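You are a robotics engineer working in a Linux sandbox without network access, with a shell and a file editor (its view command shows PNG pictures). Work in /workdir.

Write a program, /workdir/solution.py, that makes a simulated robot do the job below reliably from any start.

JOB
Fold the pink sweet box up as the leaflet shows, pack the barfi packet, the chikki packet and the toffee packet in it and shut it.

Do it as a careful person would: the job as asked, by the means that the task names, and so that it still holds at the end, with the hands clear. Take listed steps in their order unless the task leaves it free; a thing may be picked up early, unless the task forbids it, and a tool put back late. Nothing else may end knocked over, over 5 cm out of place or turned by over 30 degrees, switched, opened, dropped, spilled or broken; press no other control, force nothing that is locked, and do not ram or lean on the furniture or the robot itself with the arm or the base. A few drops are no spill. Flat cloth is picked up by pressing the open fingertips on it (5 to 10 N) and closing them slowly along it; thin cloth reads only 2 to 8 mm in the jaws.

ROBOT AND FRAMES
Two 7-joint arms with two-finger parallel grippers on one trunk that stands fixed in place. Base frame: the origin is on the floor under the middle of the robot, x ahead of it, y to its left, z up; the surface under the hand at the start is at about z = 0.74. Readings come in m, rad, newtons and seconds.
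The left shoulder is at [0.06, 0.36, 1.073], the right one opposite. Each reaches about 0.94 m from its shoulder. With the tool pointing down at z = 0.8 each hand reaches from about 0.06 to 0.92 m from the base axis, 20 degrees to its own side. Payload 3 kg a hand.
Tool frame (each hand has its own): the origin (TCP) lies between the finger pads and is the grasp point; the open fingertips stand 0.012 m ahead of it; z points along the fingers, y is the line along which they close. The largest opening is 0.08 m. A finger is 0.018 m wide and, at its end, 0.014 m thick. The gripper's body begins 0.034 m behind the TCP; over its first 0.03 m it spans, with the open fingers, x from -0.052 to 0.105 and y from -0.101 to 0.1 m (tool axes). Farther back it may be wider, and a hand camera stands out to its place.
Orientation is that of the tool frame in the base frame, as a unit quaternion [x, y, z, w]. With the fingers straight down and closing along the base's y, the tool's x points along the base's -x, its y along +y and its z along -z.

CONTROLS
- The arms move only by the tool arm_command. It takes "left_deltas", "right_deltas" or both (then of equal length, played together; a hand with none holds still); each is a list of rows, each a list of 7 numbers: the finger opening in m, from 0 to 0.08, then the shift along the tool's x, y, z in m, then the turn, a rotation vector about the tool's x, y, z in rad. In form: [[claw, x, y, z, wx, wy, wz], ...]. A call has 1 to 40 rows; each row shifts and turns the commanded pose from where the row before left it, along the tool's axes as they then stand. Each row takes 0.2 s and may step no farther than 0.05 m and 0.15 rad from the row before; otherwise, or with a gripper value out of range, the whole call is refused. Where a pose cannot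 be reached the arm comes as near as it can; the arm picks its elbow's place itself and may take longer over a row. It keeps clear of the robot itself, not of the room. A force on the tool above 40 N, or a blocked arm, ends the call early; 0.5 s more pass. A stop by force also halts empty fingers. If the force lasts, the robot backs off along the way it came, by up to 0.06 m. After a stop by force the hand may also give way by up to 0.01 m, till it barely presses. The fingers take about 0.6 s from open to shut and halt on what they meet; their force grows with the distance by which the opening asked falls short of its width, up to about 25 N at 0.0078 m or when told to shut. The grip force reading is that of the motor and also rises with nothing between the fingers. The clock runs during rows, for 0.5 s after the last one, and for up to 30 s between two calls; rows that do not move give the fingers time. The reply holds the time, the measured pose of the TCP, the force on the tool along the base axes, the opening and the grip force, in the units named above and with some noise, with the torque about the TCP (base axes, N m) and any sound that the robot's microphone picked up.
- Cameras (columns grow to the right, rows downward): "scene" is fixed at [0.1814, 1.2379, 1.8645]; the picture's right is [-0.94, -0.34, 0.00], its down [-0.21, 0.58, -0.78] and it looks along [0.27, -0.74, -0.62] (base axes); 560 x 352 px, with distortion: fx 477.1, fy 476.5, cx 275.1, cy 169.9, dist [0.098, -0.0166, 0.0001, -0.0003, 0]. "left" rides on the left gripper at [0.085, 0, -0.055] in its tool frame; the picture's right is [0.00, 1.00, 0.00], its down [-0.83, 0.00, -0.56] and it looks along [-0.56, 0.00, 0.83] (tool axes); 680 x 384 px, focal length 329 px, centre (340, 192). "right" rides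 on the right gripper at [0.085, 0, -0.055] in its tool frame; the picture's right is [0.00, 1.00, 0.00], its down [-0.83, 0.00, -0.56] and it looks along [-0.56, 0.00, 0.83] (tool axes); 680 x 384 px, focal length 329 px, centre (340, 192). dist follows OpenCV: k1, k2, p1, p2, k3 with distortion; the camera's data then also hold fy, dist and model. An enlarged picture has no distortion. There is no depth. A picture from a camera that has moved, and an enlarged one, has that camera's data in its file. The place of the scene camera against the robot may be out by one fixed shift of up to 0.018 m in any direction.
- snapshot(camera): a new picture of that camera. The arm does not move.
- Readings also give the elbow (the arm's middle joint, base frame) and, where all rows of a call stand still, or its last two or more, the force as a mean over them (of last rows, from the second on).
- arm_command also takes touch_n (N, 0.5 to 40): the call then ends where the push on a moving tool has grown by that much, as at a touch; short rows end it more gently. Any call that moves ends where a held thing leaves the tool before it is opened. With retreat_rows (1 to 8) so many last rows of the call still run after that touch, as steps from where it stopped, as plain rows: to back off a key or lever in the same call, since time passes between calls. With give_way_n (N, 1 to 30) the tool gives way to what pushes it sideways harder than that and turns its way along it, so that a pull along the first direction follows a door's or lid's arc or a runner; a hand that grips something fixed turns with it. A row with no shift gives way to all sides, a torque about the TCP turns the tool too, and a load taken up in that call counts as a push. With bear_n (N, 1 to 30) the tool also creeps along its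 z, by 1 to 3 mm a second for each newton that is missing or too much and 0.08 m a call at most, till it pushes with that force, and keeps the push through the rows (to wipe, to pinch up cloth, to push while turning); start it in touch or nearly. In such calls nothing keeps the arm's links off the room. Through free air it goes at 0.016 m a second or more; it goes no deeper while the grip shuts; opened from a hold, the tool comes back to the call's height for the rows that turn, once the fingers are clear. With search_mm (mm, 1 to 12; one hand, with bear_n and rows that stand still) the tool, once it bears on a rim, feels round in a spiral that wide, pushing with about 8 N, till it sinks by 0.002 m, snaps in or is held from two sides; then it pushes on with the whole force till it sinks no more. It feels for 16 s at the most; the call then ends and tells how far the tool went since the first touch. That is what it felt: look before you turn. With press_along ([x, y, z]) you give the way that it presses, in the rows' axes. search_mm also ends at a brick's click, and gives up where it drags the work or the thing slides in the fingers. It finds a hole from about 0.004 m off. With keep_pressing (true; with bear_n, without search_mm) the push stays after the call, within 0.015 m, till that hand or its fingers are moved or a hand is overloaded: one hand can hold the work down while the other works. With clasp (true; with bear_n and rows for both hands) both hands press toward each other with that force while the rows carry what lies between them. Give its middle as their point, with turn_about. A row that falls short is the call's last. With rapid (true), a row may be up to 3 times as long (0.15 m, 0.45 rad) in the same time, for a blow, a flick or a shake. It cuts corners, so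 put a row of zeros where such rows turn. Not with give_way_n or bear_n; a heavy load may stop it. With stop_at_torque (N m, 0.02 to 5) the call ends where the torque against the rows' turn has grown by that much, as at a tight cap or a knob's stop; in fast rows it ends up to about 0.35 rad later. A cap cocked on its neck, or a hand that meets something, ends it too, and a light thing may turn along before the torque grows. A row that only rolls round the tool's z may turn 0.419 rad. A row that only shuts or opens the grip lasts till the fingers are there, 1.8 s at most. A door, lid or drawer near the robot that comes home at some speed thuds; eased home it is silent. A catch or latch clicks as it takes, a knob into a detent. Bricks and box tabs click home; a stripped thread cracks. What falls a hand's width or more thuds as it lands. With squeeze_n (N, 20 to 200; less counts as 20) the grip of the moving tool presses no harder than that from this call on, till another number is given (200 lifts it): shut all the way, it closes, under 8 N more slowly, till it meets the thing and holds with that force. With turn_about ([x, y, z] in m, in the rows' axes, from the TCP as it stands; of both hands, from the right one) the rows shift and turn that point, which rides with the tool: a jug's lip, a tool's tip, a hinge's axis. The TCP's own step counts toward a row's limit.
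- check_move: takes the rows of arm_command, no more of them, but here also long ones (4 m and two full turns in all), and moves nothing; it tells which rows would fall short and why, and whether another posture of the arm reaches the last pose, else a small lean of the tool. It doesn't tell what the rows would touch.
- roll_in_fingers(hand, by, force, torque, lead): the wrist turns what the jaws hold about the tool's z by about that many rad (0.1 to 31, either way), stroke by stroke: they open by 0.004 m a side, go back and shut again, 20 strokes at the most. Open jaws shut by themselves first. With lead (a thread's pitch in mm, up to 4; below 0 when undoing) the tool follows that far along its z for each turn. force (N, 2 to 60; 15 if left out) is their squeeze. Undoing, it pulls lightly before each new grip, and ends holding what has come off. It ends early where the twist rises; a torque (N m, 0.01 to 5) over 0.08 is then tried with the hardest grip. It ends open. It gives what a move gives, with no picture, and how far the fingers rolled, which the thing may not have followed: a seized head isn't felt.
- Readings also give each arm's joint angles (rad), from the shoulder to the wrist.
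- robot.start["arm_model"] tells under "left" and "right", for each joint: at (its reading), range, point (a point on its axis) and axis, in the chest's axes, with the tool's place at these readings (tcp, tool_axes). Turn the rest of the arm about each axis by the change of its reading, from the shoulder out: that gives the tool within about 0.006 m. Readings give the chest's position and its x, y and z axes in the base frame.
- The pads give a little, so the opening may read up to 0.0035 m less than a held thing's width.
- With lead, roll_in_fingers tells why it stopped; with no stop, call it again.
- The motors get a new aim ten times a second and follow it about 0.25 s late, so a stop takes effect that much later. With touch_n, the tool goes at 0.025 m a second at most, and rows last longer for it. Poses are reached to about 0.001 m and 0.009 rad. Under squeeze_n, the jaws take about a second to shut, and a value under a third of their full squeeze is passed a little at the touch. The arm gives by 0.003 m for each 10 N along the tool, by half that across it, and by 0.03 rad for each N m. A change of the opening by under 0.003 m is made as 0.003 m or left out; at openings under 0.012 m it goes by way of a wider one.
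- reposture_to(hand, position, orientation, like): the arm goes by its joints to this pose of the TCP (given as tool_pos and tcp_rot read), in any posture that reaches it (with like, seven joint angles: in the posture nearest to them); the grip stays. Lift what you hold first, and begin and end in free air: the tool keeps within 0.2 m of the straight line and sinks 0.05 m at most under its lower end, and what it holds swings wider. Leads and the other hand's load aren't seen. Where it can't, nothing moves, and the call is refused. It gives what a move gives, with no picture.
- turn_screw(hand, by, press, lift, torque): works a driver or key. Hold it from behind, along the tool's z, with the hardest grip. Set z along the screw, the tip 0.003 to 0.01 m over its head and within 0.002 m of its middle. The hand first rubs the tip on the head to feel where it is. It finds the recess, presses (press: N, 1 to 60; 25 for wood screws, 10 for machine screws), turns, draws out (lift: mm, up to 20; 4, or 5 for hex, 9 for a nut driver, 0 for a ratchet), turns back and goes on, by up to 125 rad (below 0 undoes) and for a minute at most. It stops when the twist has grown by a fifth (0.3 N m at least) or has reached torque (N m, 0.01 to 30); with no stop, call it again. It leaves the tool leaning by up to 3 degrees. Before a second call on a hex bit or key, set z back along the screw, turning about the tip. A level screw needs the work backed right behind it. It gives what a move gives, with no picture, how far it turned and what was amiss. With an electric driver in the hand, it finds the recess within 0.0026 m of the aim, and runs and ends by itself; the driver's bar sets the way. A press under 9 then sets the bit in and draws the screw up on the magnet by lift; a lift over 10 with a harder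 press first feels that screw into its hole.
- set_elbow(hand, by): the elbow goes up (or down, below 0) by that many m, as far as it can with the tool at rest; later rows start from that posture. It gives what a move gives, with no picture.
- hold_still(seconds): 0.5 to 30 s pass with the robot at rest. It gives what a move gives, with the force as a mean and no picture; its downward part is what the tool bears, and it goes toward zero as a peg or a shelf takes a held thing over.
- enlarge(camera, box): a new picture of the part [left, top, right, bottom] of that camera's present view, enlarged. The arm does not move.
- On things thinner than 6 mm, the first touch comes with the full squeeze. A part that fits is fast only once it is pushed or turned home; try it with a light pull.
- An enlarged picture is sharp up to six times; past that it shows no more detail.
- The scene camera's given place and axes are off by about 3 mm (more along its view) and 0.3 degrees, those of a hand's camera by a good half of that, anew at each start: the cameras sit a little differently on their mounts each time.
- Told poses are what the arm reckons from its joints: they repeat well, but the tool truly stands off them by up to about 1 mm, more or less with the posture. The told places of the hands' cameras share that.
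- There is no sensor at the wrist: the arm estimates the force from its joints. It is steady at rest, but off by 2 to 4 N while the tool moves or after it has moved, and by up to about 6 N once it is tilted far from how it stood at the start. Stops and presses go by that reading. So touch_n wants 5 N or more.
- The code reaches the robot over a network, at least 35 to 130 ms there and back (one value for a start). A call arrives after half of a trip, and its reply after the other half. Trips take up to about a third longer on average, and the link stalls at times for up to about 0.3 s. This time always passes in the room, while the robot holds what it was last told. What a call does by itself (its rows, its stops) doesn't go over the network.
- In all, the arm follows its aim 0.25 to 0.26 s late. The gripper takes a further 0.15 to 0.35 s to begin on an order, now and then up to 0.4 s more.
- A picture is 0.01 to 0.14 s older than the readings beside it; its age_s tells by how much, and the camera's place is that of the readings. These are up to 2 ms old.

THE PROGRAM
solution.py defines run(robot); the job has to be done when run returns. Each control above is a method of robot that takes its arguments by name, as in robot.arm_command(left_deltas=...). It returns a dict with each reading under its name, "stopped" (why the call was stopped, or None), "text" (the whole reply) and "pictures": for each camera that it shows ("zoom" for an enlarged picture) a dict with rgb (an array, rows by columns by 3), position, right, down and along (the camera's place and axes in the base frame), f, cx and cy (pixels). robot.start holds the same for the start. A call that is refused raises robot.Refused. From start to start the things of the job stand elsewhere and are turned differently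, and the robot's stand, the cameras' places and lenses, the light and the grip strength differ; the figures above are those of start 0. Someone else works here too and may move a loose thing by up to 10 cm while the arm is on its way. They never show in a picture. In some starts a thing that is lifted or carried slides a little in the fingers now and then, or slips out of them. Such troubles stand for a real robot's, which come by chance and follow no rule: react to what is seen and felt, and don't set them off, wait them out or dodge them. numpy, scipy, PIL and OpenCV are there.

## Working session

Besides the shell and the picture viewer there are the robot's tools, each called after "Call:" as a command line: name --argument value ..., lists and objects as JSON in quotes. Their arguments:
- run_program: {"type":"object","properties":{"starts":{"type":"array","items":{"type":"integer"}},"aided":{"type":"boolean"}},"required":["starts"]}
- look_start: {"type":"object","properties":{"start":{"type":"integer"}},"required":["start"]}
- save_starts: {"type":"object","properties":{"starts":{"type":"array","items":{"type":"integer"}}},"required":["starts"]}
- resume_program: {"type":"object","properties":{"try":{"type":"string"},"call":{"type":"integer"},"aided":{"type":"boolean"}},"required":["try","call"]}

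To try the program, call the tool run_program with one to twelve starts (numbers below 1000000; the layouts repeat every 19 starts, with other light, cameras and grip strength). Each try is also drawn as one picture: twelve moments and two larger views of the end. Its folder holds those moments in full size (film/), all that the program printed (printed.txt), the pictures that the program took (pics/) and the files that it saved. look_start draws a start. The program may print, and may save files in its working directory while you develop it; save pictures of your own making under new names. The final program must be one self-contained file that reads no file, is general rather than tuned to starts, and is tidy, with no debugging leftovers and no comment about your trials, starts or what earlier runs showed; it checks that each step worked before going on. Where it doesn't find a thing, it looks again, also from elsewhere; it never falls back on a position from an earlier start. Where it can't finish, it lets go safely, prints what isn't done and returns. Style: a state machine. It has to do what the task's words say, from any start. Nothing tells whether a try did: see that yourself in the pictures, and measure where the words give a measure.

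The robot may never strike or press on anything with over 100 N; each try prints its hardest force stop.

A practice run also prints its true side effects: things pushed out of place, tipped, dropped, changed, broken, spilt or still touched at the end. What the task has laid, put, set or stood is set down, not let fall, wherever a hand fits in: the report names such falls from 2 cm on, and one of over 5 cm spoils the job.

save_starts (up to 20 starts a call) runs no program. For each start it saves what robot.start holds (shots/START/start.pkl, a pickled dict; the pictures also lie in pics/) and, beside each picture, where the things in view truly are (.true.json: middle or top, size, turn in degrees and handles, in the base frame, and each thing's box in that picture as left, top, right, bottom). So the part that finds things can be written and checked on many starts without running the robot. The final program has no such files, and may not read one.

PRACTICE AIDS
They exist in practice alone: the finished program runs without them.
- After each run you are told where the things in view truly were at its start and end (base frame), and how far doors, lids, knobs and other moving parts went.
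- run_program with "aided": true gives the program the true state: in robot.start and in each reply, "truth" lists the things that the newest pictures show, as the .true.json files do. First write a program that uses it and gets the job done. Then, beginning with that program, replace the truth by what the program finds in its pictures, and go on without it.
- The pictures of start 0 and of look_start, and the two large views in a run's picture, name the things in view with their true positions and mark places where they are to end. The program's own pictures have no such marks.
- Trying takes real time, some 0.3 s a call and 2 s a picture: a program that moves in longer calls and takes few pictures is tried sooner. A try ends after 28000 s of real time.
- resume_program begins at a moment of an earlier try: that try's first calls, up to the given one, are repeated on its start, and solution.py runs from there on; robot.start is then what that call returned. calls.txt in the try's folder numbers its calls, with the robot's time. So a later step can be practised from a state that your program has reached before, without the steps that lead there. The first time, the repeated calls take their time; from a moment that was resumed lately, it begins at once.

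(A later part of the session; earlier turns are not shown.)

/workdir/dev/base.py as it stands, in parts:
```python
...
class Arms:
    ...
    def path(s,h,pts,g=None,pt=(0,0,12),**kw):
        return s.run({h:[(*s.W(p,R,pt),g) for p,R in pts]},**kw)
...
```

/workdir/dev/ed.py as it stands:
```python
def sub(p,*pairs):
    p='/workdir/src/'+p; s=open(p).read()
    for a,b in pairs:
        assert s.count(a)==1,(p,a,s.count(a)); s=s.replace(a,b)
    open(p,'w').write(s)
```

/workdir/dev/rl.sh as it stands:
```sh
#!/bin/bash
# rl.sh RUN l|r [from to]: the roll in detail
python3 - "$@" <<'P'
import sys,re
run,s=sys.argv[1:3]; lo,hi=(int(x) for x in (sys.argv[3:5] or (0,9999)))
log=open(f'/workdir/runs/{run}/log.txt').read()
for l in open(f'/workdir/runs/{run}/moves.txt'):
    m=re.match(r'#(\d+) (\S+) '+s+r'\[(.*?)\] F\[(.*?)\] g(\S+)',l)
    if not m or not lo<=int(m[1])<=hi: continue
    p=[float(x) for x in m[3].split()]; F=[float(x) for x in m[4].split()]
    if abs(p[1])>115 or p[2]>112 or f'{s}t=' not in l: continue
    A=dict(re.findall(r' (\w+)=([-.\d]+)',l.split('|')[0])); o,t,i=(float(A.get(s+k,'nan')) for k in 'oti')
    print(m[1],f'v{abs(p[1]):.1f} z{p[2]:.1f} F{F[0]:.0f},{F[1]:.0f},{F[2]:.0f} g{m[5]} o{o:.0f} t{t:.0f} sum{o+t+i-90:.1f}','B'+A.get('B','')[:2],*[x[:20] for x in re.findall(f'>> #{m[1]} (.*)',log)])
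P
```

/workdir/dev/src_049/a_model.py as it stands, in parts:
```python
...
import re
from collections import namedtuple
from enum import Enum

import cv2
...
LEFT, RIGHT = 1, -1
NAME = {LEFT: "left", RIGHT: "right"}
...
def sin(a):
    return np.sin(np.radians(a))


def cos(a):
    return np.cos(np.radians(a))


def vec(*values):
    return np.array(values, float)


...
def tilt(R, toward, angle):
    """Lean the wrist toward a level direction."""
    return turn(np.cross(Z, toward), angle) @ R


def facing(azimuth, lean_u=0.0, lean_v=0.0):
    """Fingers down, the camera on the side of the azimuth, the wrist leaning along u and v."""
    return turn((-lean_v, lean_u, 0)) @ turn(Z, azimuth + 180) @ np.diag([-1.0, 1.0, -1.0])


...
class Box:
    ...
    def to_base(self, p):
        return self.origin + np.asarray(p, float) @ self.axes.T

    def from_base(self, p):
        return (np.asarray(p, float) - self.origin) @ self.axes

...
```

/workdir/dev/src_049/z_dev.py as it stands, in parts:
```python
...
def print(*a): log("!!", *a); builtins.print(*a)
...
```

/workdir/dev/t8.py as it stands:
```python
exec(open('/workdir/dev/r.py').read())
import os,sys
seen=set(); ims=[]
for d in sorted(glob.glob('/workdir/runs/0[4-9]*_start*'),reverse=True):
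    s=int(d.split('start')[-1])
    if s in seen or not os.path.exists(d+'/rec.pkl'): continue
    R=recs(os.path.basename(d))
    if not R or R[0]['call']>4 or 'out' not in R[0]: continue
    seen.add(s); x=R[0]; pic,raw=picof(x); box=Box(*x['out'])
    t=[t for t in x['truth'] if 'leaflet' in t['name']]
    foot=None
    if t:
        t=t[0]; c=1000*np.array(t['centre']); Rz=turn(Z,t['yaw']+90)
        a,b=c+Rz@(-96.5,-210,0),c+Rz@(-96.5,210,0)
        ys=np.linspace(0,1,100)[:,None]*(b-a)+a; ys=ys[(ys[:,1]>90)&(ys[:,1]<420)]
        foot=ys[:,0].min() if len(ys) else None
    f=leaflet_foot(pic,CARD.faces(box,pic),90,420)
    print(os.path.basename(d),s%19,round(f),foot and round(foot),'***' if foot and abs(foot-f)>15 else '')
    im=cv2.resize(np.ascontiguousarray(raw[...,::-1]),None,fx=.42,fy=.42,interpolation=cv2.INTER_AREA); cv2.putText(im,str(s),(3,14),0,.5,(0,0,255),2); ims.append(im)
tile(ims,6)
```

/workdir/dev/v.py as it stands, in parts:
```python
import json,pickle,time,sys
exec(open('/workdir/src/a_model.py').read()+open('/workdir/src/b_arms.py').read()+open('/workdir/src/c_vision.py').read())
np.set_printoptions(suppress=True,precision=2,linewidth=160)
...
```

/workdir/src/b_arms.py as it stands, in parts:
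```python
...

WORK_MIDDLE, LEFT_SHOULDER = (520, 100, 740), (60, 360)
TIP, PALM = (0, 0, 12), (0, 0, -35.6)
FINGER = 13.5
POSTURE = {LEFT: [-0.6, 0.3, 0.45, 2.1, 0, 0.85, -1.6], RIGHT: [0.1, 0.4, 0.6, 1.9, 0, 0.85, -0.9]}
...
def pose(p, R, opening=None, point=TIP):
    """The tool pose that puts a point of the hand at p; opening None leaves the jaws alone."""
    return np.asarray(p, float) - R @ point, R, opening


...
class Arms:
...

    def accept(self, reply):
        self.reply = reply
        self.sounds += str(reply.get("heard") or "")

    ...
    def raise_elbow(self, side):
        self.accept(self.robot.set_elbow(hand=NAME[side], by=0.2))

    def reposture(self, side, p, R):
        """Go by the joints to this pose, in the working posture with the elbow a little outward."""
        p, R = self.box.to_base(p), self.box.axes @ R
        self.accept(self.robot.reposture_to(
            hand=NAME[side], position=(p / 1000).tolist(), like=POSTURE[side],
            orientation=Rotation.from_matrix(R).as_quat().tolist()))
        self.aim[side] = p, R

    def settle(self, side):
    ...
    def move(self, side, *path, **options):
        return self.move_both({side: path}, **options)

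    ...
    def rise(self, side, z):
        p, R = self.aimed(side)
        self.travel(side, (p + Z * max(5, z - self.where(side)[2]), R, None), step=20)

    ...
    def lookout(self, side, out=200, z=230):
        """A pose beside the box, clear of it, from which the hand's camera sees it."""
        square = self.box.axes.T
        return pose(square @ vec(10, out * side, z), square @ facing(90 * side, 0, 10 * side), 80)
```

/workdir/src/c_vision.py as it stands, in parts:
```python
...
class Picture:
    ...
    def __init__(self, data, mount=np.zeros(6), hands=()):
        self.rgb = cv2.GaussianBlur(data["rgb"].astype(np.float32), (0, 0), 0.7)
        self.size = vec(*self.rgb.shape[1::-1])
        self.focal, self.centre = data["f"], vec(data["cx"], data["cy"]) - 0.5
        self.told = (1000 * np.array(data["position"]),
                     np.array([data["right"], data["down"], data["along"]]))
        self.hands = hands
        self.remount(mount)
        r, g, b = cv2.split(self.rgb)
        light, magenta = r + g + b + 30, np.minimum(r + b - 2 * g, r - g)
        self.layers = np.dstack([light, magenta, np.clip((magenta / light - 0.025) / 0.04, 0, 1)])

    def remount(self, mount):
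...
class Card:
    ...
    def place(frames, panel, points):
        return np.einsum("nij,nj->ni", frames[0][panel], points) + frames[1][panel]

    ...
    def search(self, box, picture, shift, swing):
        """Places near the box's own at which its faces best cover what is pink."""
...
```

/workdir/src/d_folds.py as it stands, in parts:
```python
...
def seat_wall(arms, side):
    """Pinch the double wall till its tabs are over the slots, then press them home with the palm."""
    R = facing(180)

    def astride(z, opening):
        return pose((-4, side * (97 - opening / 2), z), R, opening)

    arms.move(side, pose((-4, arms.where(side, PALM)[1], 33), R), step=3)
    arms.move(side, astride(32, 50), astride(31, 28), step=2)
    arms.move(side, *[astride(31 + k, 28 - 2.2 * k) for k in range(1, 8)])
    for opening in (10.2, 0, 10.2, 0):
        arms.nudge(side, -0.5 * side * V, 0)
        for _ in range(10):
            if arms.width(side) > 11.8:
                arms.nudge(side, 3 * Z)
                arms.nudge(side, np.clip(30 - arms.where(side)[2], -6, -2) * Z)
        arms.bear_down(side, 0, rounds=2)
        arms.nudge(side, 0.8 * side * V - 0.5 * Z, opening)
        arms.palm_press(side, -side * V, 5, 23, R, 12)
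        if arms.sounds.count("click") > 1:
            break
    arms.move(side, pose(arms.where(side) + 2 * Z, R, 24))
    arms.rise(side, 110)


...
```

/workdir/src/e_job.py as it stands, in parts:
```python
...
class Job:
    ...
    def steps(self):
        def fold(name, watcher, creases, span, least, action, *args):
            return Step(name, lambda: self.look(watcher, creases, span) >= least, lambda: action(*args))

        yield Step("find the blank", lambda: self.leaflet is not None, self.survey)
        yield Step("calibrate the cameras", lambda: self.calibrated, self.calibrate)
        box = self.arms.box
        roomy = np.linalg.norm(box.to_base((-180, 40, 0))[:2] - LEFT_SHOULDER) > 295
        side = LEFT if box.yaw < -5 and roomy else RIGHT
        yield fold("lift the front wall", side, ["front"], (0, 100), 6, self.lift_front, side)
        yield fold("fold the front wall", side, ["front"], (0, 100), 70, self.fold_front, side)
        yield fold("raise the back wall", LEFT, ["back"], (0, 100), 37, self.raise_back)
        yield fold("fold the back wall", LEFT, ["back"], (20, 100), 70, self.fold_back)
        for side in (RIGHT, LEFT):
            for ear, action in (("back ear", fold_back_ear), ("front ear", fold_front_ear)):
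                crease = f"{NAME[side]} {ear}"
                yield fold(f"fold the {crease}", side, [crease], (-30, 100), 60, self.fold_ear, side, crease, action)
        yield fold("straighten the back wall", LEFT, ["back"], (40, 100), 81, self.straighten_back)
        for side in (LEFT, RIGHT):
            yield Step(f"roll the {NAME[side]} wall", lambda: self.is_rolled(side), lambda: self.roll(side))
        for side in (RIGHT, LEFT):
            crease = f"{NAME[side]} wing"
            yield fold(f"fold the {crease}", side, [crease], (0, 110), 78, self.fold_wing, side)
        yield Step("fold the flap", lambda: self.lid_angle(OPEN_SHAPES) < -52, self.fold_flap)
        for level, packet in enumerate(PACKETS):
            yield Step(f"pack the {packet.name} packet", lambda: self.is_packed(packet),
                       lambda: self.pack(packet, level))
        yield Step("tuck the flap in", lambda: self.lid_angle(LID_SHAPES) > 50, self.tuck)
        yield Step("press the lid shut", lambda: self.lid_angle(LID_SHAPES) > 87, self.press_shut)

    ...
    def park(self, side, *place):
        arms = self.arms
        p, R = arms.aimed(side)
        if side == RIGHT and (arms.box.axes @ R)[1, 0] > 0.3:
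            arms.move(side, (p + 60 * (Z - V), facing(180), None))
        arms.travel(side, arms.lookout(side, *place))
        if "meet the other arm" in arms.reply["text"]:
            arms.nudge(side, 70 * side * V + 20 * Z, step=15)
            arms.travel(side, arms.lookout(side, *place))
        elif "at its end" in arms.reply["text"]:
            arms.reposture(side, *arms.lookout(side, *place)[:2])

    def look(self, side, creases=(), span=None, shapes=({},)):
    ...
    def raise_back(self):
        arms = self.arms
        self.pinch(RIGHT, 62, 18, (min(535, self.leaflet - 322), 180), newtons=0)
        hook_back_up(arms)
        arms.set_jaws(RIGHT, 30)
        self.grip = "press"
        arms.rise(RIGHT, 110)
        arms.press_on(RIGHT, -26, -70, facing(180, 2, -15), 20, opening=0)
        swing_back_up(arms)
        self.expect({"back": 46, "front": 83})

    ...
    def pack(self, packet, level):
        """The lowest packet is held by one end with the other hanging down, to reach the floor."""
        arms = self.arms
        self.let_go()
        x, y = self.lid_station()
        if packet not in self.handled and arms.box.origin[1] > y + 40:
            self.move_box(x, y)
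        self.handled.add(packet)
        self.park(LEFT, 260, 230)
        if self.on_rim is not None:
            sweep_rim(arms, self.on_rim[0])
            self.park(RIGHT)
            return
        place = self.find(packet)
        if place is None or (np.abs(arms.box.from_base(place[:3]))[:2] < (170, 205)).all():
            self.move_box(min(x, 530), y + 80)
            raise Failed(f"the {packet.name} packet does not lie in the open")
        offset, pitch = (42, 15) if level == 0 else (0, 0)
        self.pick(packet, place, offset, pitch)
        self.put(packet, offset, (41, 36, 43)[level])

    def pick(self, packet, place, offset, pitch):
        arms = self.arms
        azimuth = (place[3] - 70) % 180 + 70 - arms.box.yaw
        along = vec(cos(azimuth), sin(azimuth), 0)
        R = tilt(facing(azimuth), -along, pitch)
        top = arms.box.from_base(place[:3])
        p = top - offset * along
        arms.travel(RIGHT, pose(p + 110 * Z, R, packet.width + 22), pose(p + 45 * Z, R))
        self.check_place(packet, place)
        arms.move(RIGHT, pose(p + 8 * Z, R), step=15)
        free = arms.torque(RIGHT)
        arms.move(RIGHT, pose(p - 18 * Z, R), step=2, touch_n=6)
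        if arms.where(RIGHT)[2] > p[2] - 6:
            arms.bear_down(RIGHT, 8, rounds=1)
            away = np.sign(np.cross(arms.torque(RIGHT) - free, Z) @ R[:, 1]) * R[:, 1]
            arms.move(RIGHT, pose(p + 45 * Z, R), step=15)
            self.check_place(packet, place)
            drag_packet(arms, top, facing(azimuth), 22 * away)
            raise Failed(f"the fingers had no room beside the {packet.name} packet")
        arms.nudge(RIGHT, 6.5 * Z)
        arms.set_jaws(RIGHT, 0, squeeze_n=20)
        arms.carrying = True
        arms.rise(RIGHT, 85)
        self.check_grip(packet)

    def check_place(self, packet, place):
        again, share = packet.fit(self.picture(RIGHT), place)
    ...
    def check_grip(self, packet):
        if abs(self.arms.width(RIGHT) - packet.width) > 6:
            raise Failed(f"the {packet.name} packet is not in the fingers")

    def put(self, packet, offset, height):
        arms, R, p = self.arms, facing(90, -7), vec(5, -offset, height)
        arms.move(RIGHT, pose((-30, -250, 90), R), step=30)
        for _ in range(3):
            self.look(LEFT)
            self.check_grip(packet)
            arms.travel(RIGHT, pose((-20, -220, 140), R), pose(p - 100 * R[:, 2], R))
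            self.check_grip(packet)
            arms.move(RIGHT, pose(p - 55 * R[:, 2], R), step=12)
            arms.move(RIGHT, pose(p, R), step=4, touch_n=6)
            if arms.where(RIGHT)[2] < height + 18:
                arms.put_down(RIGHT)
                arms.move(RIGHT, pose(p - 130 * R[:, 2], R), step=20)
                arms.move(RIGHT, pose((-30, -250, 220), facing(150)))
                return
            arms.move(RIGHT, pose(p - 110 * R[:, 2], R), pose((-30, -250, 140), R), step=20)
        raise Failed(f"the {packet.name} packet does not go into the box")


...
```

```bash
cd /workdir && sed -i 's/^log=open/log=open/; s/m=re.match(r.#(\\d+) (\\S+) .+s+r/&/' dev/rl.sh; for r in 33 37 22; do echo "--- $r"; dev/rl.sh 056_start$r r | tail -32 | cut -c1-80 | paste - -; done
```

```text
--- 33
327 v93.4 z29.0 F1,5,11 g11.1 o90 t69 sum178.8 B	328 v93.4 z29.0 F3,5,13 g10.9 o90 t69 sum178.8 B
329 v93.3 z29.0 F4,7,17 g10.9 o90 t69 sum178.8 B	330 v93.3 z29.0 F2,5,21 g10.7 o90 t69 sum178.8 B
331 v93.1 z28.9 F1,5,24 g10.7 o90 t69 sum178.8 B	332 v92.9 z28.9 F-0,5,27 g9.9 o90 t69 sum178.8 B
333 v93.2 z28.9 F0,9,3 g9.2 o90 t72 sum180.5 B	334 v92.7 z28.8 F-1,2,8 g9.2 o90 t74 sum180.0 B
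335 v92.7 z28.8 F-1,3,9 g9.2 o90 t74 sum180.0 B	336 v92.8 z28.8 F4,8,10 g9.2 o90 t74 sum180.1 B
337 v92.7 z28.7 F2,3,16 g9.2 o90 t74 sum180.1 B	338 v92.8 z28.7 F0,6,18 g9.5 o90 t75 sum180.0 B
339 v92.8 z28.5 F2,6,21 g9.5 o90 t76 sum180.1 B	340 v92.7 z27.9 F-0,4,25 g9.5 o90 t80 sum180.0 B heard: click, click
341 v92.8 z27.9 F2,7,26 g9.5 o90 t80 sum180.0 B	342 v93.1 z28.7 F0,2,-1 g24.4 o90 t81 sum179.1 B
343 v93.1 z111.1 F0,1,-1 g24.4 o90 t81 sum179.1 B	382 v27.7 z109.3 F-0,0,0 g44.9 o90 t81 sum179.0 B89
385 v27.8 z44.9 F0,0,0 g44.9 o90 t81 sum179.0 B89	386 v28.0 z44.8 F-2,0,0 g2.9 o90 t81 sum179.0 B89
387 v27.9 z44.8 F-2,-2,9 g2.9 o90 t81 sum179.0 B89	388 v27.9 z44.8 F-1,-1,10 g2.9 o90 t81 sum179.0 B89
408 v27.1 z45.0 F0,-1,10 g2.9 o90 t81 sum179.0 B89	409 v27.1 z45.0 F-1,-1,12 g2.9 o90 t81 sum179.0 B89
422 v28.2 z44.8 F1,2,2 g2.9 o90 t81 sum179.0 B89	423 v28.1 z44.8 F-0,1,-2 g29.8 o90 t81 sum179.0 B89
443 v41.1 z95.9 F0,0,-1 g52.5 o90 t81 sum179.0 B89	444 v41.4 z41.8 F-1,0,-1 g52.5 o90 t81 sum179.0 B89
445 v41.5 z42.0 F-1,-0,0 g58.6 o90 t81 sum179.0 B88	469 v0.5 z90.4 F0,1,-1 g44.5 o90 t81 sum179.0 B88
470 v0.3 z36.8 F-0,1,-1 g44.5 o90 t81 sum179.0 B88	471 v0.2 z36.8 F-0,1,0 g50.6 o90 t81 sum179.0 B88
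--- 37
351 v94.8 z29.0 F1,5,23 g9.4 o90 t80 sum180.0 B88	352 v94.8 z28.9 F0,4,25 g9.4 o90 t80 sum180.0 B88
353 v94.7 z28.9 F2,7,24 g9.4 o90 t80 sum180.0 B88	354 v95.0 z30.7 F-0,0,0 g24.2 o90 t81 sum179.1 B89
355 v95.6 z110.4 F1,0,-1 g24.2 o90 t81 sum179.1 B	394 v27.6 z109.3 F-1,0,1 g44.7 o90 t81 sum179.1 B90
397 v27.9 z45.3 F-0,-0,0 g44.7 o90 t81 sum179.1 B90	398 v27.8 z45.3 F-1,-0,-2 g2.9 o90 t81 sum179.1 B90
399 v27.8 z45.3 F0,-1,8 g2.9 o90 t81 sum179.1 B90	400 v27.7 z45.3 F-1,-2,12 g2.9 o90 t81 sum179.1 B90
401 v27.7 z45.3 F-0,0,11 g2.9 o90 t81 sum179.1 B90	421 v27.6 z45.3 F0,-1,12 g2.9 o90 t81 sum179.0 B89
434 v29.1 z45.0 F-1,1,3 g2.9 o90 t81 sum179.0 B89	435 v30.0 z43.3 F-0,1,-1 g29.9 o90 t81 sum179.0 B89
455 v42.5 z95.5 F0,0,0 g52.8 o90 t81 sum179.0 B89	456 v42.6 z41.2 F2,1,-1 g52.8 o90 t81 sum179.0 B89
457 v42.5 z41.4 F2,1,-1 g58.8 o90 t81 sum179.0 B88	481 v0.8 z90.8 F-0,-0,0 g45.0 o90 t81 sum179.0 B88
482 v0.1 z36.8 F-1,0,0 g45.0 o90 t81 sum179.0 B88	483 v0.1 z36.9 F-1,0,1 g51.0 o90 t81 sum179.0 B88
536 v0.3 z98.2 F-1,-1,-1 g48.6 o90 t81 sum179.0 B88	537 v0.4 z44.3 F0,-1,1 g48.6 o90 t81 sum179.0 B88
538 v0.5 z44.2 F-0,-1,0 g54.6 o90 t81 sum179.0 B88	552 v32.6 z109.6 F-0,-0,0 g26.0 o90 t81 sum179.0 B88
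555 v33.0 z45.7 F-0,0,0 g26.0 o90 t81 sum179.0 B88	556 v32.7 z45.4 F-0,-0,-2 g2.9 o90 t81 sum179.0 B89
557 v32.7 z45.3 F-0,-1,8 g2.9 o90 t81 sum179.0 B89	558 v32.7 z45.3 F-1,-4,11 g2.9 o90 t81 sum179.0 B89
559 v32.7 z45.3 F0,0,10 g2.9 o90 t81 sum179.0 B89	564 v33.0 z45.4 F1,2,4 g2.9 o90 t81 sum179.0 B91
565 v33.1 z45.0 F-1,0,-2 g29.9 o90 t81 sum179.0 B91	566 v35.2 z92.5 F-1,0,-3 g29.9 o90 t81 sum179.0 B91
--- 22
345 v93.6 z29.2 F-0,6,5 g9.3 o90 t80 sum180.0 B	346 v93.6 z29.2 F5,7,7 g9.3 o90 t80 sum180.0 B
347 v93.6 z29.2 F3,5,12 g9.3 o90 t80 sum180.0 B	348 v93.6 z29.2 F4,6,15 g9.3 o90 t80 sum180.0 B
349 v93.6 z29.2 F2,6,18 g9.3 o90 t80 sum180.0 B	350 v93.6 z29.2 F-1,3,24 g9.3 o90 t80 sum180.0 B
351 v93.5 z29.2 F1,6,24 g9.3 o90 t80 sum180.0 B	352 v93.0 z32.3 F-1,0,-1 g24.4 o90 t80 sum179.0 B
353 v93.0 z109.1 F-1,0,-2 g24.4 o90 t80 sum179.0 B	392 v27.3 z109.7 F-0,1,-0 g44.7 o90 t80 sum179.0 B89
395 v28.2 z45.6 F-1,0,-1 g44.7 o90 t80 sum179.0 B89	396 v27.3 z45.9 F-1,0,-1 g2.9 o90 t80 sum179.0 B89
397 v27.6 z45.9 F-2,-1,10 g2.9 o90 t80 sum179.0 B89	417 v28.7 z45.7 F-0,-2,11 g2.9 o90 t80 sum179.0 B89
418 v28.7 z45.7 F-1,0,11 g2.9 o90 t80 sum179.0 B89	431 v28.7 z45.6 F-1,2,4 g2.9 o90 t81 sum179.1 B89
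432 v28.8 z45.6 F-1,1,-1 g29.9 o90 t81 sum179.1 B89	452 v41.7 z95.5 F-1,1,-2 g52.8 o90 t81 sum179.1 B89
453 v41.5 z41.4 F-1,0,-1 g52.8 o90 t81 sum179.1 B89	454 v41.6 z41.2 F-1,0,-0 g58.9 o90 t81 sum179.1 B89
478 v0.2 z90.6 F-1,-0,-1 g44.9 o90 t81 sum179.1 B89	479 v0.4 z36.3 F-0,0,-0 g44.9 o90 t81 sum179.1 B89
480 v0.4 z36.4 F-0,0,0 g51.0 o90 t81 sum179.1 B89	549 v0.8 z97.9 F-1,-0,-1 g48.7 o90 t81 sum179.1 B89
550 v0.5 z44.5 F-1,0,1 g49.0 o90 t81 sum179.1 B89	551 v0.5 z43.6 F-0,1,-0 g54.8 o90 t81 sum179.1 B89
565 v32.4 z110.1 F-1,1,-1 g25.8 o90 t81 sum179.1 B89	568 v32.7 z46.0 F-1,0,-0 g25.8 o90 t81 sum179.1 B89
569 v32.9 z45.8 F-1,1,-1 g2.9 o90 t81 sum179.1 B89	570 v32.9 z45.8 F-2,-3,8 g2.9 o90 t81 sum179.1 B89
571 v32.9 z45.8 F-1,-3,12 g2.9 o90 t81 sum179.1 B89	572 v32.9 z45.8 F1,1,10 g2.9 o90 t81 sum179.1 B89
```

```bash
cd /workdir && grep -n "#24[2-5]" runs/056_start21/log.txt | cut -c1-300; sed -n '243,245p' runs/056_start21/calls.txt | cut -c1-400; grep -E "^#(21[0-9]|20[0-9]) " runs/056_start21/moves.txt | grep " r\[" | cut -c1-90; tail -5 runs/056_start21/printed.txt | cut -c1-200; ls runs/056_start21
```

```text
50:   >> #244 stopped in row 1 (right hand): the force on the tool passed its limit at 40 N (the readings are from after the stop); the commanded pose is now the measured one
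243 433.6 s arm_command
244 434.7 s arm_command
245 435.8 s arm_command
#200 366.7 r[-53.9 -61.1  44.5] F[0.3 1.2 9.5] g3.0  B=72.3 F=89.8 lfe=87.5 rbe=86.2 rfe=8
#201 367.5 r[-53.9 -61.   44.5] F[ 0.7  1.  11.4] g3.0  B=72.3 F=89.7 lfe=87.5 rbe=86.2 rf
#211 380.1 r[-53.6 -60.2  44.4] F[-0.5  0.  14.2] g3.0  B=87.9 F=90.1 lfe=87.5 rbe=86.2 rf
#212 380.9 r[-53.6 -60.2  44.4] F[-0.3 -2.  12.5] g3.0  B=87.9 F=90.2 lfe=87.5 rbe=86.2 rf
pack the toffee packet: a move was stopped: stopped in row 2 (right hand): the arm was blocked (forearm on something outside); the commanded pose is now the measured one
pack the toffee packet: a move was stopped: stopped in row 2 (right hand): the arm was blocked; the commanded pose is now the measured one
pack the toffee packet: a move was stopped: stopped in row 3 (right hand): the arm was blocked; the commanded pose is now the measured one
Not done: pack the toffee packet and what follows.
pack the toffee packet: a move was stopped: stopped in row 2 (right hand): the arm was blocked (forearm on something outside); the commanded pose is now the measured one
calls.txt
film
film.png
log.txt
moves.txt
pics
printed.txt
rec.pkl
solution.py
states.txt
```

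```bash
cd /workdir && for r in 37 22 28; do echo "--- $r"; a=$(grep "== roll the right" runs/056_start$r/log.txt | grep -o "#[0-9]*" | tr -d '#'); b=$(grep "== fold the right wing" runs/056_start$r/log.txt | grep -o "#[0-9]*" | tr -d '#'); dev/rl.sh 056_start$r r $((b-26)) $b | sed 's/ o90//; s/ B[0-9]*//' | cut -c1-60 | paste - - -; done; echo good; for r in 049_start23 049_start25 056_start24 056_start26; do echo "--- $r"; b=$(grep "== fold the right wing" runs/$r/log.txt | grep -o "#[0-9]*" | tr -d '#'); dev/rl.sh $r r $((b-22)) $b | sed 's/ o90//; s/ B[0-9]*//' | cut -c1-60 | paste - - -; done
```

```text
--- 37
332 v91.0 z36.9 F0,0,0 g10.4 t69 sum178.5	333 v92.5 z35.6 F2,3,2 g10.4 t69 sum178.5	334 v93.1 z33.3 F0,3,-0 g10.7 t69 sum178.5
335 v94.0 z31.2 F3,6,3 g10.9 t69 sum178.5	336 v94.1 z29.9 F4,6,4 g10.7 t69 sum178.6	337 v94.1 z29.9 F4,5,9 g10.7 t69 sum178.6
338 v94.1 z29.9 F5,6,11 g10.7 t69 sum178.6	339 v93.9 z29.8 F-0,3,18 g10.4 t69 sum178.6	340 v93.9 z29.8 F5,7,19 g10.4 t69 sum178.6
341 v93.8 z29.8 F-2,2,26 g10.4 t69 sum178.6	342 v93.9 z29.8 F2,8,24 g10.4 t69 sum178.6	343 v94.8 z29.0 F-1,5,22 g9.4 t80 sum180.0
344 v94.8 z29.0 F-0,6,8 g9.4 t80 sum180.0	345 v94.5 z29.0 F0,4,3 g9.4 t80 sum180.0 heard: click, click	346 v94.7 z29.0 F0,4,3 g9.4 t80 sum180.0
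347 v94.9 z29.0 F5,7,7 g9.4 t80 sum180.0	348 v94.9 z29.0 F3,6,10 g9.4 t80 sum180.0	349 v94.9 z29.0 F3,7,13 g9.4 t80 sum180.0
350 v94.8 z29.0 F2,4,18 g9.4 t80 sum180.0	351 v94.8 z29.0 F1,5,23 g9.4 t80 sum180.0	352 v94.8 z28.9 F0,4,25 g9.4 t80 sum180.0
353 v94.7 z28.9 F2,7,24 g9.4 t80 sum180.0	354 v95.0 z30.7 F-0,0,0 g24.2 t81 sum179.1	355 v95.6 z110.4 F1,0,-1 g24.2 t81 sum179.1
--- 22
330 v91.0 z35.8 F-0,0,-1 g10.4 t69 sum178.7	331 v92.4 z34.8 F1,3,-0 g10.7 t69 sum178.7	332 v93.2 z33.2 F1,4,0 g11.0 t69 sum178.7
333 v93.6 z30.5 F1,5,2 g11.0 t69 sum178.7	334 v93.9 z30.2 F1,5,4 g11.0 t69 sum178.7	335 v93.9 z30.2 F5,7,8 g11.0 t69 sum178.8
336 v93.8 z30.2 F3,7,11 g10.7 t69 sum178.8	337 v93.7 z30.1 F1,4,17 g10.7 t69 sum178.8	338 v93.6 z30.1 F2,5,19 g10.7 t69 sum178.8
339 v93.6 z30.1 F3,7,22 g10.7 t69 sum178.8	340 v93.5 z30.1 F-2,3,26 g10.7 t69 sum178.8	341 v93.6 z30.1 F1,7,25 g10.7 t69 sum178.8
342 v93.8 z29.3 F0,5,24 g9.3 t80 sum180.0	343 v93.8 z29.2 F-1,7,9 g9.3 t80 sum180.0 heard: click, clic	344 v93.6 z29.2 F-1,3,4 g9.3 t80 sum180.0
345 v93.6 z29.2 F-0,6,5 g9.3 t80 sum180.0	346 v93.6 z29.2 F5,7,7 g9.3 t80 sum180.0	347 v93.6 z29.2 F3,5,12 g9.3 t80 sum180.0
348 v93.6 z29.2 F4,6,15 g9.3 t80 sum180.0	349 v93.6 z29.2 F2,6,18 g9.3 t80 sum180.0	350 v93.6 z29.2 F-1,3,24 g9.3 t80 sum180.0
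351 v93.5 z29.2 F1,6,24 g9.3 t80 sum180.0	352 v93.0 z32.3 F-1,0,-1 g24.4 t80 sum179.0	353 v93.0 z109.1 F-1,0,-2 g24.4 t80 sum179.0
--- 28
314 v92.6 z32.3 F2,3,0 g10.8 t69 sum178.7	315 v93.5 z31.6 F2,4,2 g11.0 t69 sum178.8	316 v93.8 z29.3 F1,4,3 g11.2 t69 sum178.8
317 v94.1 z29.3 F3,6,5 g11.2 t69 sum178.8	318 v94.0 z29.2 F4,5,10 g11.0 t69 sum178.8	319 v94.0 z29.2 F3,5,13 g11.0 t69 sum178.8
320 v94.0 z29.2 F4,7,17 g11.0 t69 sum178.8	321 v94.0 z29.2 F2,6,21 g10.8 t69 sum178.8	322 v93.8 z29.2 F-2,2,26 g10.8 t69 sum178.8
323 v94.0 z29.2 F4,10,23 g11.0 t69 sum178.8	324 v93.9 z29.2 F-1,4,28 g10.8 t69 sum178.8	325 v94.0 z29.2 F-0,7,26 g10.8 t69 sum178.8
326 v94.6 z28.4 F-1,8,24 g9.4 t81 sum180.0 heard: click, cli	327 v94.7 z28.4 F-2,7,8 g9.4 t82 sum180.1	328 v94.4 z28.4 F-2,4,5 g9.4 t82 sum180.1
329 v94.4 z28.4 F-2,5,5 g9.4 t82 sum180.1	330 v94.4 z28.4 F4,8,7 g9.4 t82 sum180.1	331 v94.4 z28.4 F3,6,12 g9.4 t82 sum180.1
332 v94.4 z28.4 F1,4,18 g9.4 t82 sum180.1	333 v94.4 z28.4 F2,7,19 g9.4 t82 sum180.1	334 v94.3 z28.4 F0,4,25 g9.4 t82 sum180.1
335 v94.3 z28.4 F3,8,23 g9.4 t82 sum180.0	336 v94.5 z30.5 F1,-1,-3 g24.4 t82 sum179.1	337 v95.0 z109.8 F-0,-2,-1 g24.4 t82 sum179.1
good
--- 049_start23
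310 v85.7 z33.3 F-0,2,-0 g79.9 t99 sum134.9	311 v82.1 z31.3 F-1,3,0 g28.6 t99 sum157.6 stopped in row 14	312 v82.6 z31.5 F-0,3,0 g28.6 t99 sum157.3
313 v89.5 z38.1 F-2,4,-1 g14.6 o89 t75 sum171.3	314 v90.7 z37.3 F1,0,-1 g9.2 t78 sum180.1	315 v90.7 z37.3 F0,-0,-1 g9.2 t78 sum180.1
316 v90.9 z37.6 F0,1,0 g10.5 t80 sum179.0 heard: click, clic	317 v92.3 z35.4 F1,3,1 g10.5 t81 sum179.7	318 v92.9 z33.3 F1,4,2 g10.9 t81 sum180.0
319 v94.0 z32.1 F1,5,3 g11.2 t81 sum180.0	320 v94.0 z30.1 F1,5,4 g11.2 t81 sum180.0	321 v93.9 z29.4 F2,5,7 g10.9 t81 sum180.0
322 v93.9 z29.4 F3,7,10 g11.2 t81 sum180.0	323 v93.8 z29.0 F3,5,14 g10.9 t84 sum180.0	324 v93.6 z28.6 F2,6,17 g10.5 t89 sum179.9
325 v93.6 z28.6 F2,7,20 g10.5 t90 sum179.9	326 v93.5 z28.5 F-1,2,25 g10.5 t90 sum180.1	327 v93.6 z28.5 F2,7,25 g10.5 t90 sum180.0
328 v93.9 z30.4 F-0,0,0 g23.5 t90 sum179.0	329 v93.5 z109.8 F-1,1,0 g23.5 t90 sum179.0	
--- 049_start25
301 v86.2 z32.0 F-0,1,-1 g80.0 t99 sum136.9	302 v82.7 z30.0 F2,1,-1 g28.2 t99 sum159.6	303 v89.9 z36.9 F3,4,-2 g14.7 o89 t74 sum171.5
304 v91.1 z36.0 F4,4,-4 g9.3 t75 sum180.1	305 v89.7 z35.6 F3,1,-3 g9.3 t75 sum180.1	306 v89.4 z34.5 F2,-1,-0 g9.3 t75 sum180.0
307 v89.8 z34.4 F1,1,-1 g10.2 t81 sum179.8 heard: click, cli	308 v91.1 z32.9 F2,4,0 g10.6 t81 sum180.0	309 v91.9 z31.3 F2,4,1 g10.6 t81 sum180.0
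310 v92.2 z29.7 F2,4,1 g10.9 t81 sum180.0	311 v92.3 z29.2 F3,6,4 g10.9 t81 sum180.0	312 v92.3 z29.2 F5,6,8 g10.9 t81 sum180.0
313 v92.3 z28.8 F3,6,12 g10.9 t81 sum180.0	314 v92.3 z28.0 F2,4,15 g10.6 t89 sum180.0	315 v92.2 z28.0 F3,5,18 g10.2 t89 sum180.0
316 v92.2 z28.0 F3,8,22 g10.2 t90 sum180.0	317 v92.2 z28.0 F-1,3,25 g10.2 t90 sum180.0	318 v92.2 z28.0 F1,7,24 g10.2 t90 sum180.0
319 v92.5 z29.0 F1,-1,-2 g24.3 t90 sum179.0	320 v93.3 z109.6 F2,0,-2 g24.3 t90 sum179.0	
--- 056_start24
305 v85.6 z32.1 F1,1,2 g80.0 t99 sum134.8	306 v82.9 z30.2 F-1,2,1 g28.2 t99 sum157.9 stopped in row 13	307 v82.6 z31.3 F0,2,1 g28.2 t99 sum156.6
308 v89.7 z37.6 F1,2,0 g15.2 o89 t77 sum170.1	309 v91.0 z36.7 F1,-1,-1 g9.2 t76 sum180.1	310 v90.9 z36.6 F2,-0,-2 g9.2 t76 sum180.0
311 v91.1 z37.1 F0,-0,0 g10.4 t80 sum179.1 heard: click, cli	312 v92.4 z35.6 F2,3,1 g10.6 t81 sum179.7	313 v93.4 z33.1 F2,5,0 g10.6 t81 sum180.0
314 v94.0 z31.3 F1,6,3 g10.8 t81 sum180.0	315 v93.9 z29.5 F2,5,3 g10.8 t81 sum180.0	316 v94.2 z28.8 F2,6,6 g10.8 t81 sum180.0
317 v94.2 z28.7 F4,6,10 g10.8 t81 sum180.0	318 v94.1 z28.6 F3,5,13 g10.6 t82 sum180.0	319 v93.7 z27.7 F2,7,15 g10.4 t90 sum179.9
320 v93.8 z27.7 F0,5,19 g10.4 t90 sum179.9	321 v93.6 z27.6 F0,5,24 g10.4 t90 sum179.9	322 v93.9 z29.2 F0,0,1 g24.4 t90 sum179.1
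323 v94.1 z110.1 F-0,1,-0 g24.4 t90 sum179.1		
--- 056_start26
328 v89.8 z35.6 F-2,0,6 g17.3 o89 t82 sum167.3	329 v89.8 z36.4 F1,1,4 g17.0 o89 t81 sum167.8	330 v89.4 z32.8 F1,0,6 g16.7 t78 sum168.9
331 v91.7 z33.4 F2,-2,4 g9.5 t78 sum180.6	332 v91.7 z33.4 F-0,-4,9 g9.2 t78 sum180.5	333 v92.1 z33.6 F2,-0,4 g9.2 t78 sum180.3
334 v92.7 z33.7 F0,-1,2 g9.2 t78 sum180.3	335 v92.5 z32.4 F1,-0,-1 g10.5 t80 sum179.1 heard: click, cl	336 v94.5 z31.2 F-0,2,1 g10.5 t81 sum179.9
337 v95.6 z29.9 F2,4,2 g10.8 t81 sum180.0	338 v96.0 z28.9 F2,5,4 g11.1 t81 sum180.0	339 v96.1 z28.8 F3,4,8 g10.8 t81 sum180.0
340 v96.2 z28.8 F4,5,11 g11.1 t81 sum180.0	341 v96.2 z28.7 F5,7,13 g11.1 t82 sum180.0	342 v96.0 z27.5 F1,5,18 g10.8 t90 sum180.0
343 v95.9 z27.5 F2,4,21 g10.5 t90 sum179.9	344 v95.9 z27.5 F-1,4,26 g10.5 t90 sum180.0	345 v96.1 z27.5 F1,8,24 g10.5 t90 sum179.9
346 v96.3 z29.2 F0,-1,0 g23.8 t90 sum179.1	347 v96.7 z109.7 F1,0,-0 g23.8 t90 sum179.1	
```

View /workdir/runs/056_start33/film.png

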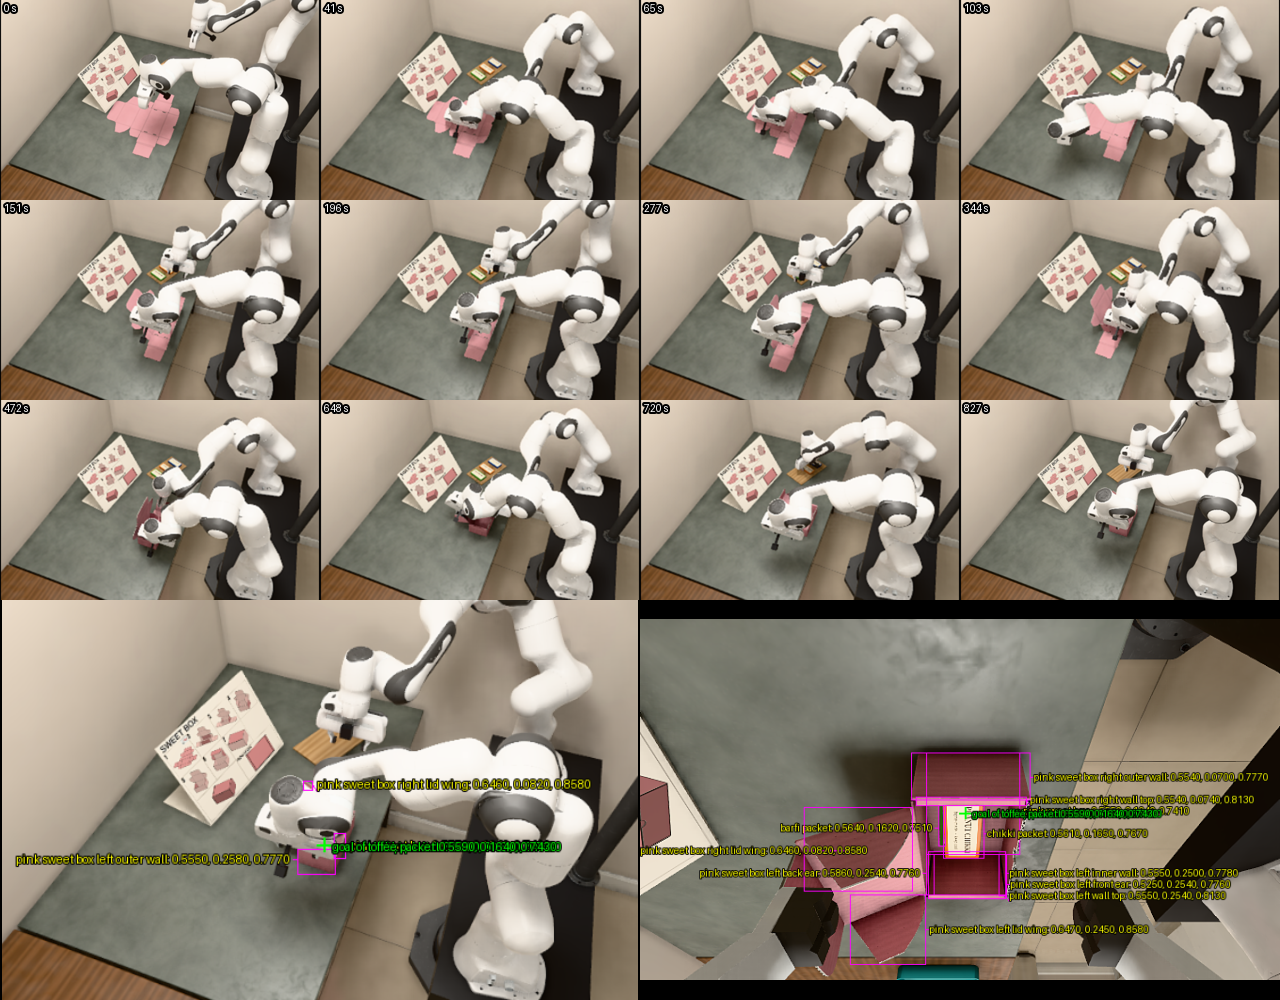

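```bash
cd /workdir && python3 - <<'P'
import glob,re,os
import numpy as np
for d in sorted(glob.glob('runs/04[6-9]_start*')+glob.glob('runs/05*_start*')):
    if not os.path.exists(d+'/moves.txt'): continue
    log=open(d+'/log.txt').read(); hit={int(x) for x in re.findall(r'>> #(\d+) the right \w+ leant',log)}
    H=[];N=[]
    for l in open(d+'/moves.txt'):
        e=re.search(r'^#(\d+) .*re\[(.*?)\] \[(.*?)\]',l)
        if e:
            p=[round(float(x)) for x in e[2].split()]
            if int(e[1]) in hit: H.append(p)
            elif p[1]<-400: N.append(p)
    if H or N: print(d[5:],'HIT',sorted(H,key=lambda p:p[1])[:2],sorted(H,key=lambda p:p[1])[-1:],'free',sorted(N,key=lambda p:p[1])[:3])
P
```

```text
046_start13 HIT [] [] free [[280, -425, 1305], [277, -424, 1309], [277, -424, 1309]]
049_start19 HIT [[212, -345, 1362], [212, -344, 1361]] [[239, -330, 1344]] free []
049_start20 HIT [] [] free [[373, -453, 1092], [373, -452, 1092], [373, -452, 1092]]
049_start23 HIT [] [] free [[14, -405, 1393], [14, -405, 1393], [14, -405, 1393]]
049_start27 HIT [] [] free [[262, -422, 1322], [320, -420, 1261], [317, -420, 1265]]
049_start29 HIT [] [] free [[298, -404, 1292], [295, -403, 1296], [295, -403, 1296]]
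049_start33 HIT [] [] free [[319, -420, 1263], [319, -420, 1263], [319, -419, 1263]]
051_start27 HIT [] [] free [[61, -478, 1377]]
054_start29 HIT [[113, -425, 1389], [112, -425, 1389]] [[156, -227, 1355]] free [[117, -420, 1389], [104, -413, 1392], [103, -412, 1393]]
055_start29 HIT [] [] free [[298, -408, 1291], [295, -408, 1295], [289, -407, 1301]]
056_start21 HIT [[218, -436, 1349], [214, -435, 1351]] [[144, -376, 1388]] free [[282, -433, 1301], [282, -433, 1302], [282, -433, 1302]]
056_start22 HIT [[179, -427, 1370], [177, -426, 1371]] [[167, -412, 1377]] free [[277, -422, 1309], [277, -422, 1309], [277, -422, 1309]]
056_start26 HIT [[233, -525, 1296], [230, -525, 1298]] [[207, -494, 1332]] free [[228, -518, 1305], [227, -518, 1305], [236, -516, 1300]]
056_start28 HIT [[122, -428, 1386], [120, -427, 1387]] [[145, -226, 1358]] free [[209, -419, 1358], [117, -418, 1389], [209, -417, 1358]]
056_start33 HIT [[225, -436, 1344], [225, -436, 1344]] [[184, -414, 1370]] free [[279, -433, 1304], [279, -433, 1304], [279, -433, 1304]]
056_start34 HIT [] [] free [[264, -406, 1324], [263, -406, 1324]]
056_start36 HIT [[185, -428, 1367], [185, -428, 1367]] [[176, -414, 1374]] free [[275, -425, 1310], [275, -425, 1310], [275, -424, 1310]]
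056_start37 HIT [[208, -476, 1340], [209, -466, 1344]] [[206, -465, 1346]] free [[208, -466, 1344], [208, -466, 1344], [187, -444, 1362]]
```

```bash
cd /workdir && cp -r src dev/src_056 && python3 - <<'P'
exec(open('dev/ed.py').read())
sub('c_vision.py',
("""        self.layers = np.dstack([light, magenta, np.clip((magenta / light - 0.025) / 0.04, 0, 1)])
""","""        overexposed = np.clip((r - 240) / 14, 0, 1)
        pink = np.clip(((1 + overexposed) * magenta / light - 0.025) / 0.04, 0, 1)
        self.layers = np.dstack([light, magenta, pink])
"""))
sub('d_folds.py',
("for opening in (10.2, 0, 10.2, 0):","for opening in (10.2, 0, 10.2, 0, 10.2):"),
("""        if arms.sounds.count("click") > 1:""","""        if opening and arms.sounds.count("click") > 1:"""))
sub('b_arms.py',
("WORK_MIDDLE, LEFT_SHOULDER = (520, 100, 740), (60, 360)\nTIP, PALM = (0, 0, 12), (0, 0, -35.6)",
 "WORK_MIDDLE, SHOULDER = (520, 100, 740), {LEFT: (60, 360), RIGHT: (60, -360)}\nTIP, PALM, WRIST = (0, 0, 12), (0, 0, -35.6), (0, 0, -210)"),
("""    def accept(self, reply):""","""    def stretch(self, side, p):
        \"\"\"The level distance of a point from this arm's shoulder.\"\"\"
        return np.linalg.norm(self.box.to_base(p)[:2] - SHOULDER[side])

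    def accept(self, reply):"""))
sub('e_job.py',
("""        box = self.arms.box
        roomy = np.linalg.norm(box.to_base((-180, 40, 0))[:2] - LEFT_SHOULDER) > 295
        side = LEFT if box.yaw < -5 and roomy else RIGHT
""","""        side = LEFT if self.arms.box.yaw < -5 and self.arms.stretch(LEFT, (-180, 40, 0)) > 295 else RIGHT
"""),
("""            arms.move(side, (p + 60 * (Z - V), facing(180), None))
""","""            arms.move(side, (p + 60 * (Z - V), facing(180), None))
            arms.raise_elbow(side)
"""),
("""        elif "at its end" in arms.reply["text"]:
            arms.reposture(side, *arms.lookout(side, *place)[:2])
""","""        elif "joint 7 at its end" in arms.reply["text"]:
            arms.reposture(side, *arms.lookout(side, *place)[:2])
"""),
("(min(535, self.leaflet - 322), 180)","(np.clip(self.leaflet - 322, 425, 535), 180)"),
("""        offset, pitch = (42, 15) if level == 0 else (0, 0)
        self.pick(packet, place, offset, pitch)
        self.put(packet, offset, (41, 36, 43)[level])

    def pick(self, packet, place, offset, pitch):
        arms = self.arms
        azimuth = (place[3] - 70) % 180 + 70 - arms.box.yaw
        along = vec(cos(azimuth), sin(azimuth), 0)
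        R = tilt(facing(azimuth), -along, pitch)
        top = arms.box.from_base(place[:3])
        p = top - offset * along
""","""        offset = self.pick(packet, place, *((42, 15) if level == 0 else (0, 0)))
        self.put(packet, offset, (41, 36, 43)[level])

    def pick(self, packet, place, offset, pitch):
        \"\"\"Grip the packet so far off its middle, away from the camera if the arm reaches there.\"\"\"
        arms = self.arms
        azimuth = (place[3] - 70) % 180 + 70 - arms.box.yaw
        along, top = vec(cos(azimuth), sin(azimuth), 0), arms.box.from_base(place[:3])
        if arms.stretch(RIGHT, top - offset * along + tilt(facing(azimuth), -along, pitch) @ WRIST) > 750:
            offset, pitch = -offset, -pitch
        p, R = top - offset * along, tilt(facing(azimuth), -along, pitch)
"""),
("""        arms.rise(RIGHT, 85)
        self.check_grip(packet)
""","""        arms.rise(RIGHT, 85)
        self.check_grip(packet)
        return offset
"""),
("""                arms.move(RIGHT, pose((-30, -250, 220), facing(150)))
""","""                arms.move(RIGHT, pose((-30, -250, 220), facing(165)))
                arms.raise_elbow(RIGHT)
"""))
P
grep -rn "at its end" runs/0[45]*/log.txt | sed 's/.*out of reach//' | grep -o "joint [0-9, ]* at its end" | sort | uniq -c; python3 dev/t8.py | head -6; cat dev/t5.py | head -30; python3 dev/mk.py "resume=056_start21:pack the barfi,056_start33:pack the barfi,056_start28:pack the barfi"
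```

```text
     15 joint 2, 4 at its end
     11 joint 2, 7 at its end
      4 joint 4 at its end
     18 joint 7 at its end
056_start37 18 852 None 
056_start36 17 868 None 
056_start34 15 852 None 
056_start33 14 897 None 
056_start32 13 747 None 
056_start28 9 760 None 
import sys; sys.path[:0]=['dev','.']
from r import *
from collections import defaultdict
from multiprocessing import Pool
TN={"front wall":"front","back wall":"back","lid":"lid","tuck flap":"flap"}
def truth(x):
    return {TN.get(t['name'][15:],t['name'][15:].replace('lid wing','wing')):t['now'] for t in x['truth'] if 'now' in t}
LEAST={'front':70,'back':37,'ear':60,'wall':80,'wing':78,'flap':55}
def one(run):
    out=[]
    for x in recs(run):
        if not x.get('creases'): continue
        c=x['creases'][0]; T=truth(x); b=Box(*x['out']); pic=picof(x)[0]
        t=T.get(c, 72 if c=='flap' and b.angles['lid']<-40 else 0 if c=='flap' else None)
        if t is None: continue
        least=LEAST[c.split()[-1]]
        if c=='back' and x['span'][0]==20: least=70
        if c=='back' and x['span'][0]==40: least=81
        A=np.arange(x['span'][0],x['span'][1]+1,2.5); E=np.array([CARD.evidence(b.folded(dict.fromkeys(x['creases'],a)),pic)[0] for a in A])
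        near=np.abs(A-t)<7; far=(np.abs(A-t)>12)&((A>=least)!=(t>=least))
        if far.any() and near.any(): out.append(((c,least,t>=least),E[near].max()-E[far].max(),run[9:],A[far][E[far].argmax()]))
    return out
if __name__=='__main__':
    D=defaultdict(list)
    for o in Pool(2).map(one,sorted(d.split('/')[-1] for d in glob.glob('runs/049_*'))):
        for k,m,r,a in o: D[k].append((round(m),r,int(a)))
    for k,v in D.items(): v.sort(); print(k,len(v),v[:3],'med',v[len(v)//2][0])
056_start21 call 430 pack the barfi packet
056_start33 call 421 pack the barfi packet
056_start28 call 415 pack the barfi packet
```

```bash
cd /workdir && python3 - <<'P'
exec(open('dev/ed.py').read())
sub('e_job.py',('"joint 7 at its end"','"7 at its end"'))
sub('b_arms.py',
("""        self.accept(self.robot.reposture_to(
            hand=NAME[side], position=(p / 1000).tolist(), like=POSTURE[side],
            orientation=Rotation.from_matrix(R).as_quat().tolist()))
        self.aim[side] = p, R
""","""        with suppress(self.robot.Refused):
            self.accept(self.robot.reposture_to(
                hand=NAME[side], position=(p / 1000).tolist(), like=POSTURE[side],
                orientation=Rotation.from_matrix(R).as_quat().tolist()))
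            self.aim[side] = p, R
"""),
("Go by the joints to this pose, in the working posture with the elbow a little outward.","Go by the joints to this pose in the working posture, if there is a way."))
sub('a_model.py',("from collections import namedtuple\n","from collections import namedtuple\nfrom contextlib import suppress\n"))
P
python3 dev/mk.py "resume=056_start21:pack the barfi,056_start33:pack the barfi,056_start28:pack the barfi"
```

```text
056_start21 call 430 pack the barfi packet
056_start33 call 421 pack the barfi packet
056_start28 call 415 pack the barfi packet
```

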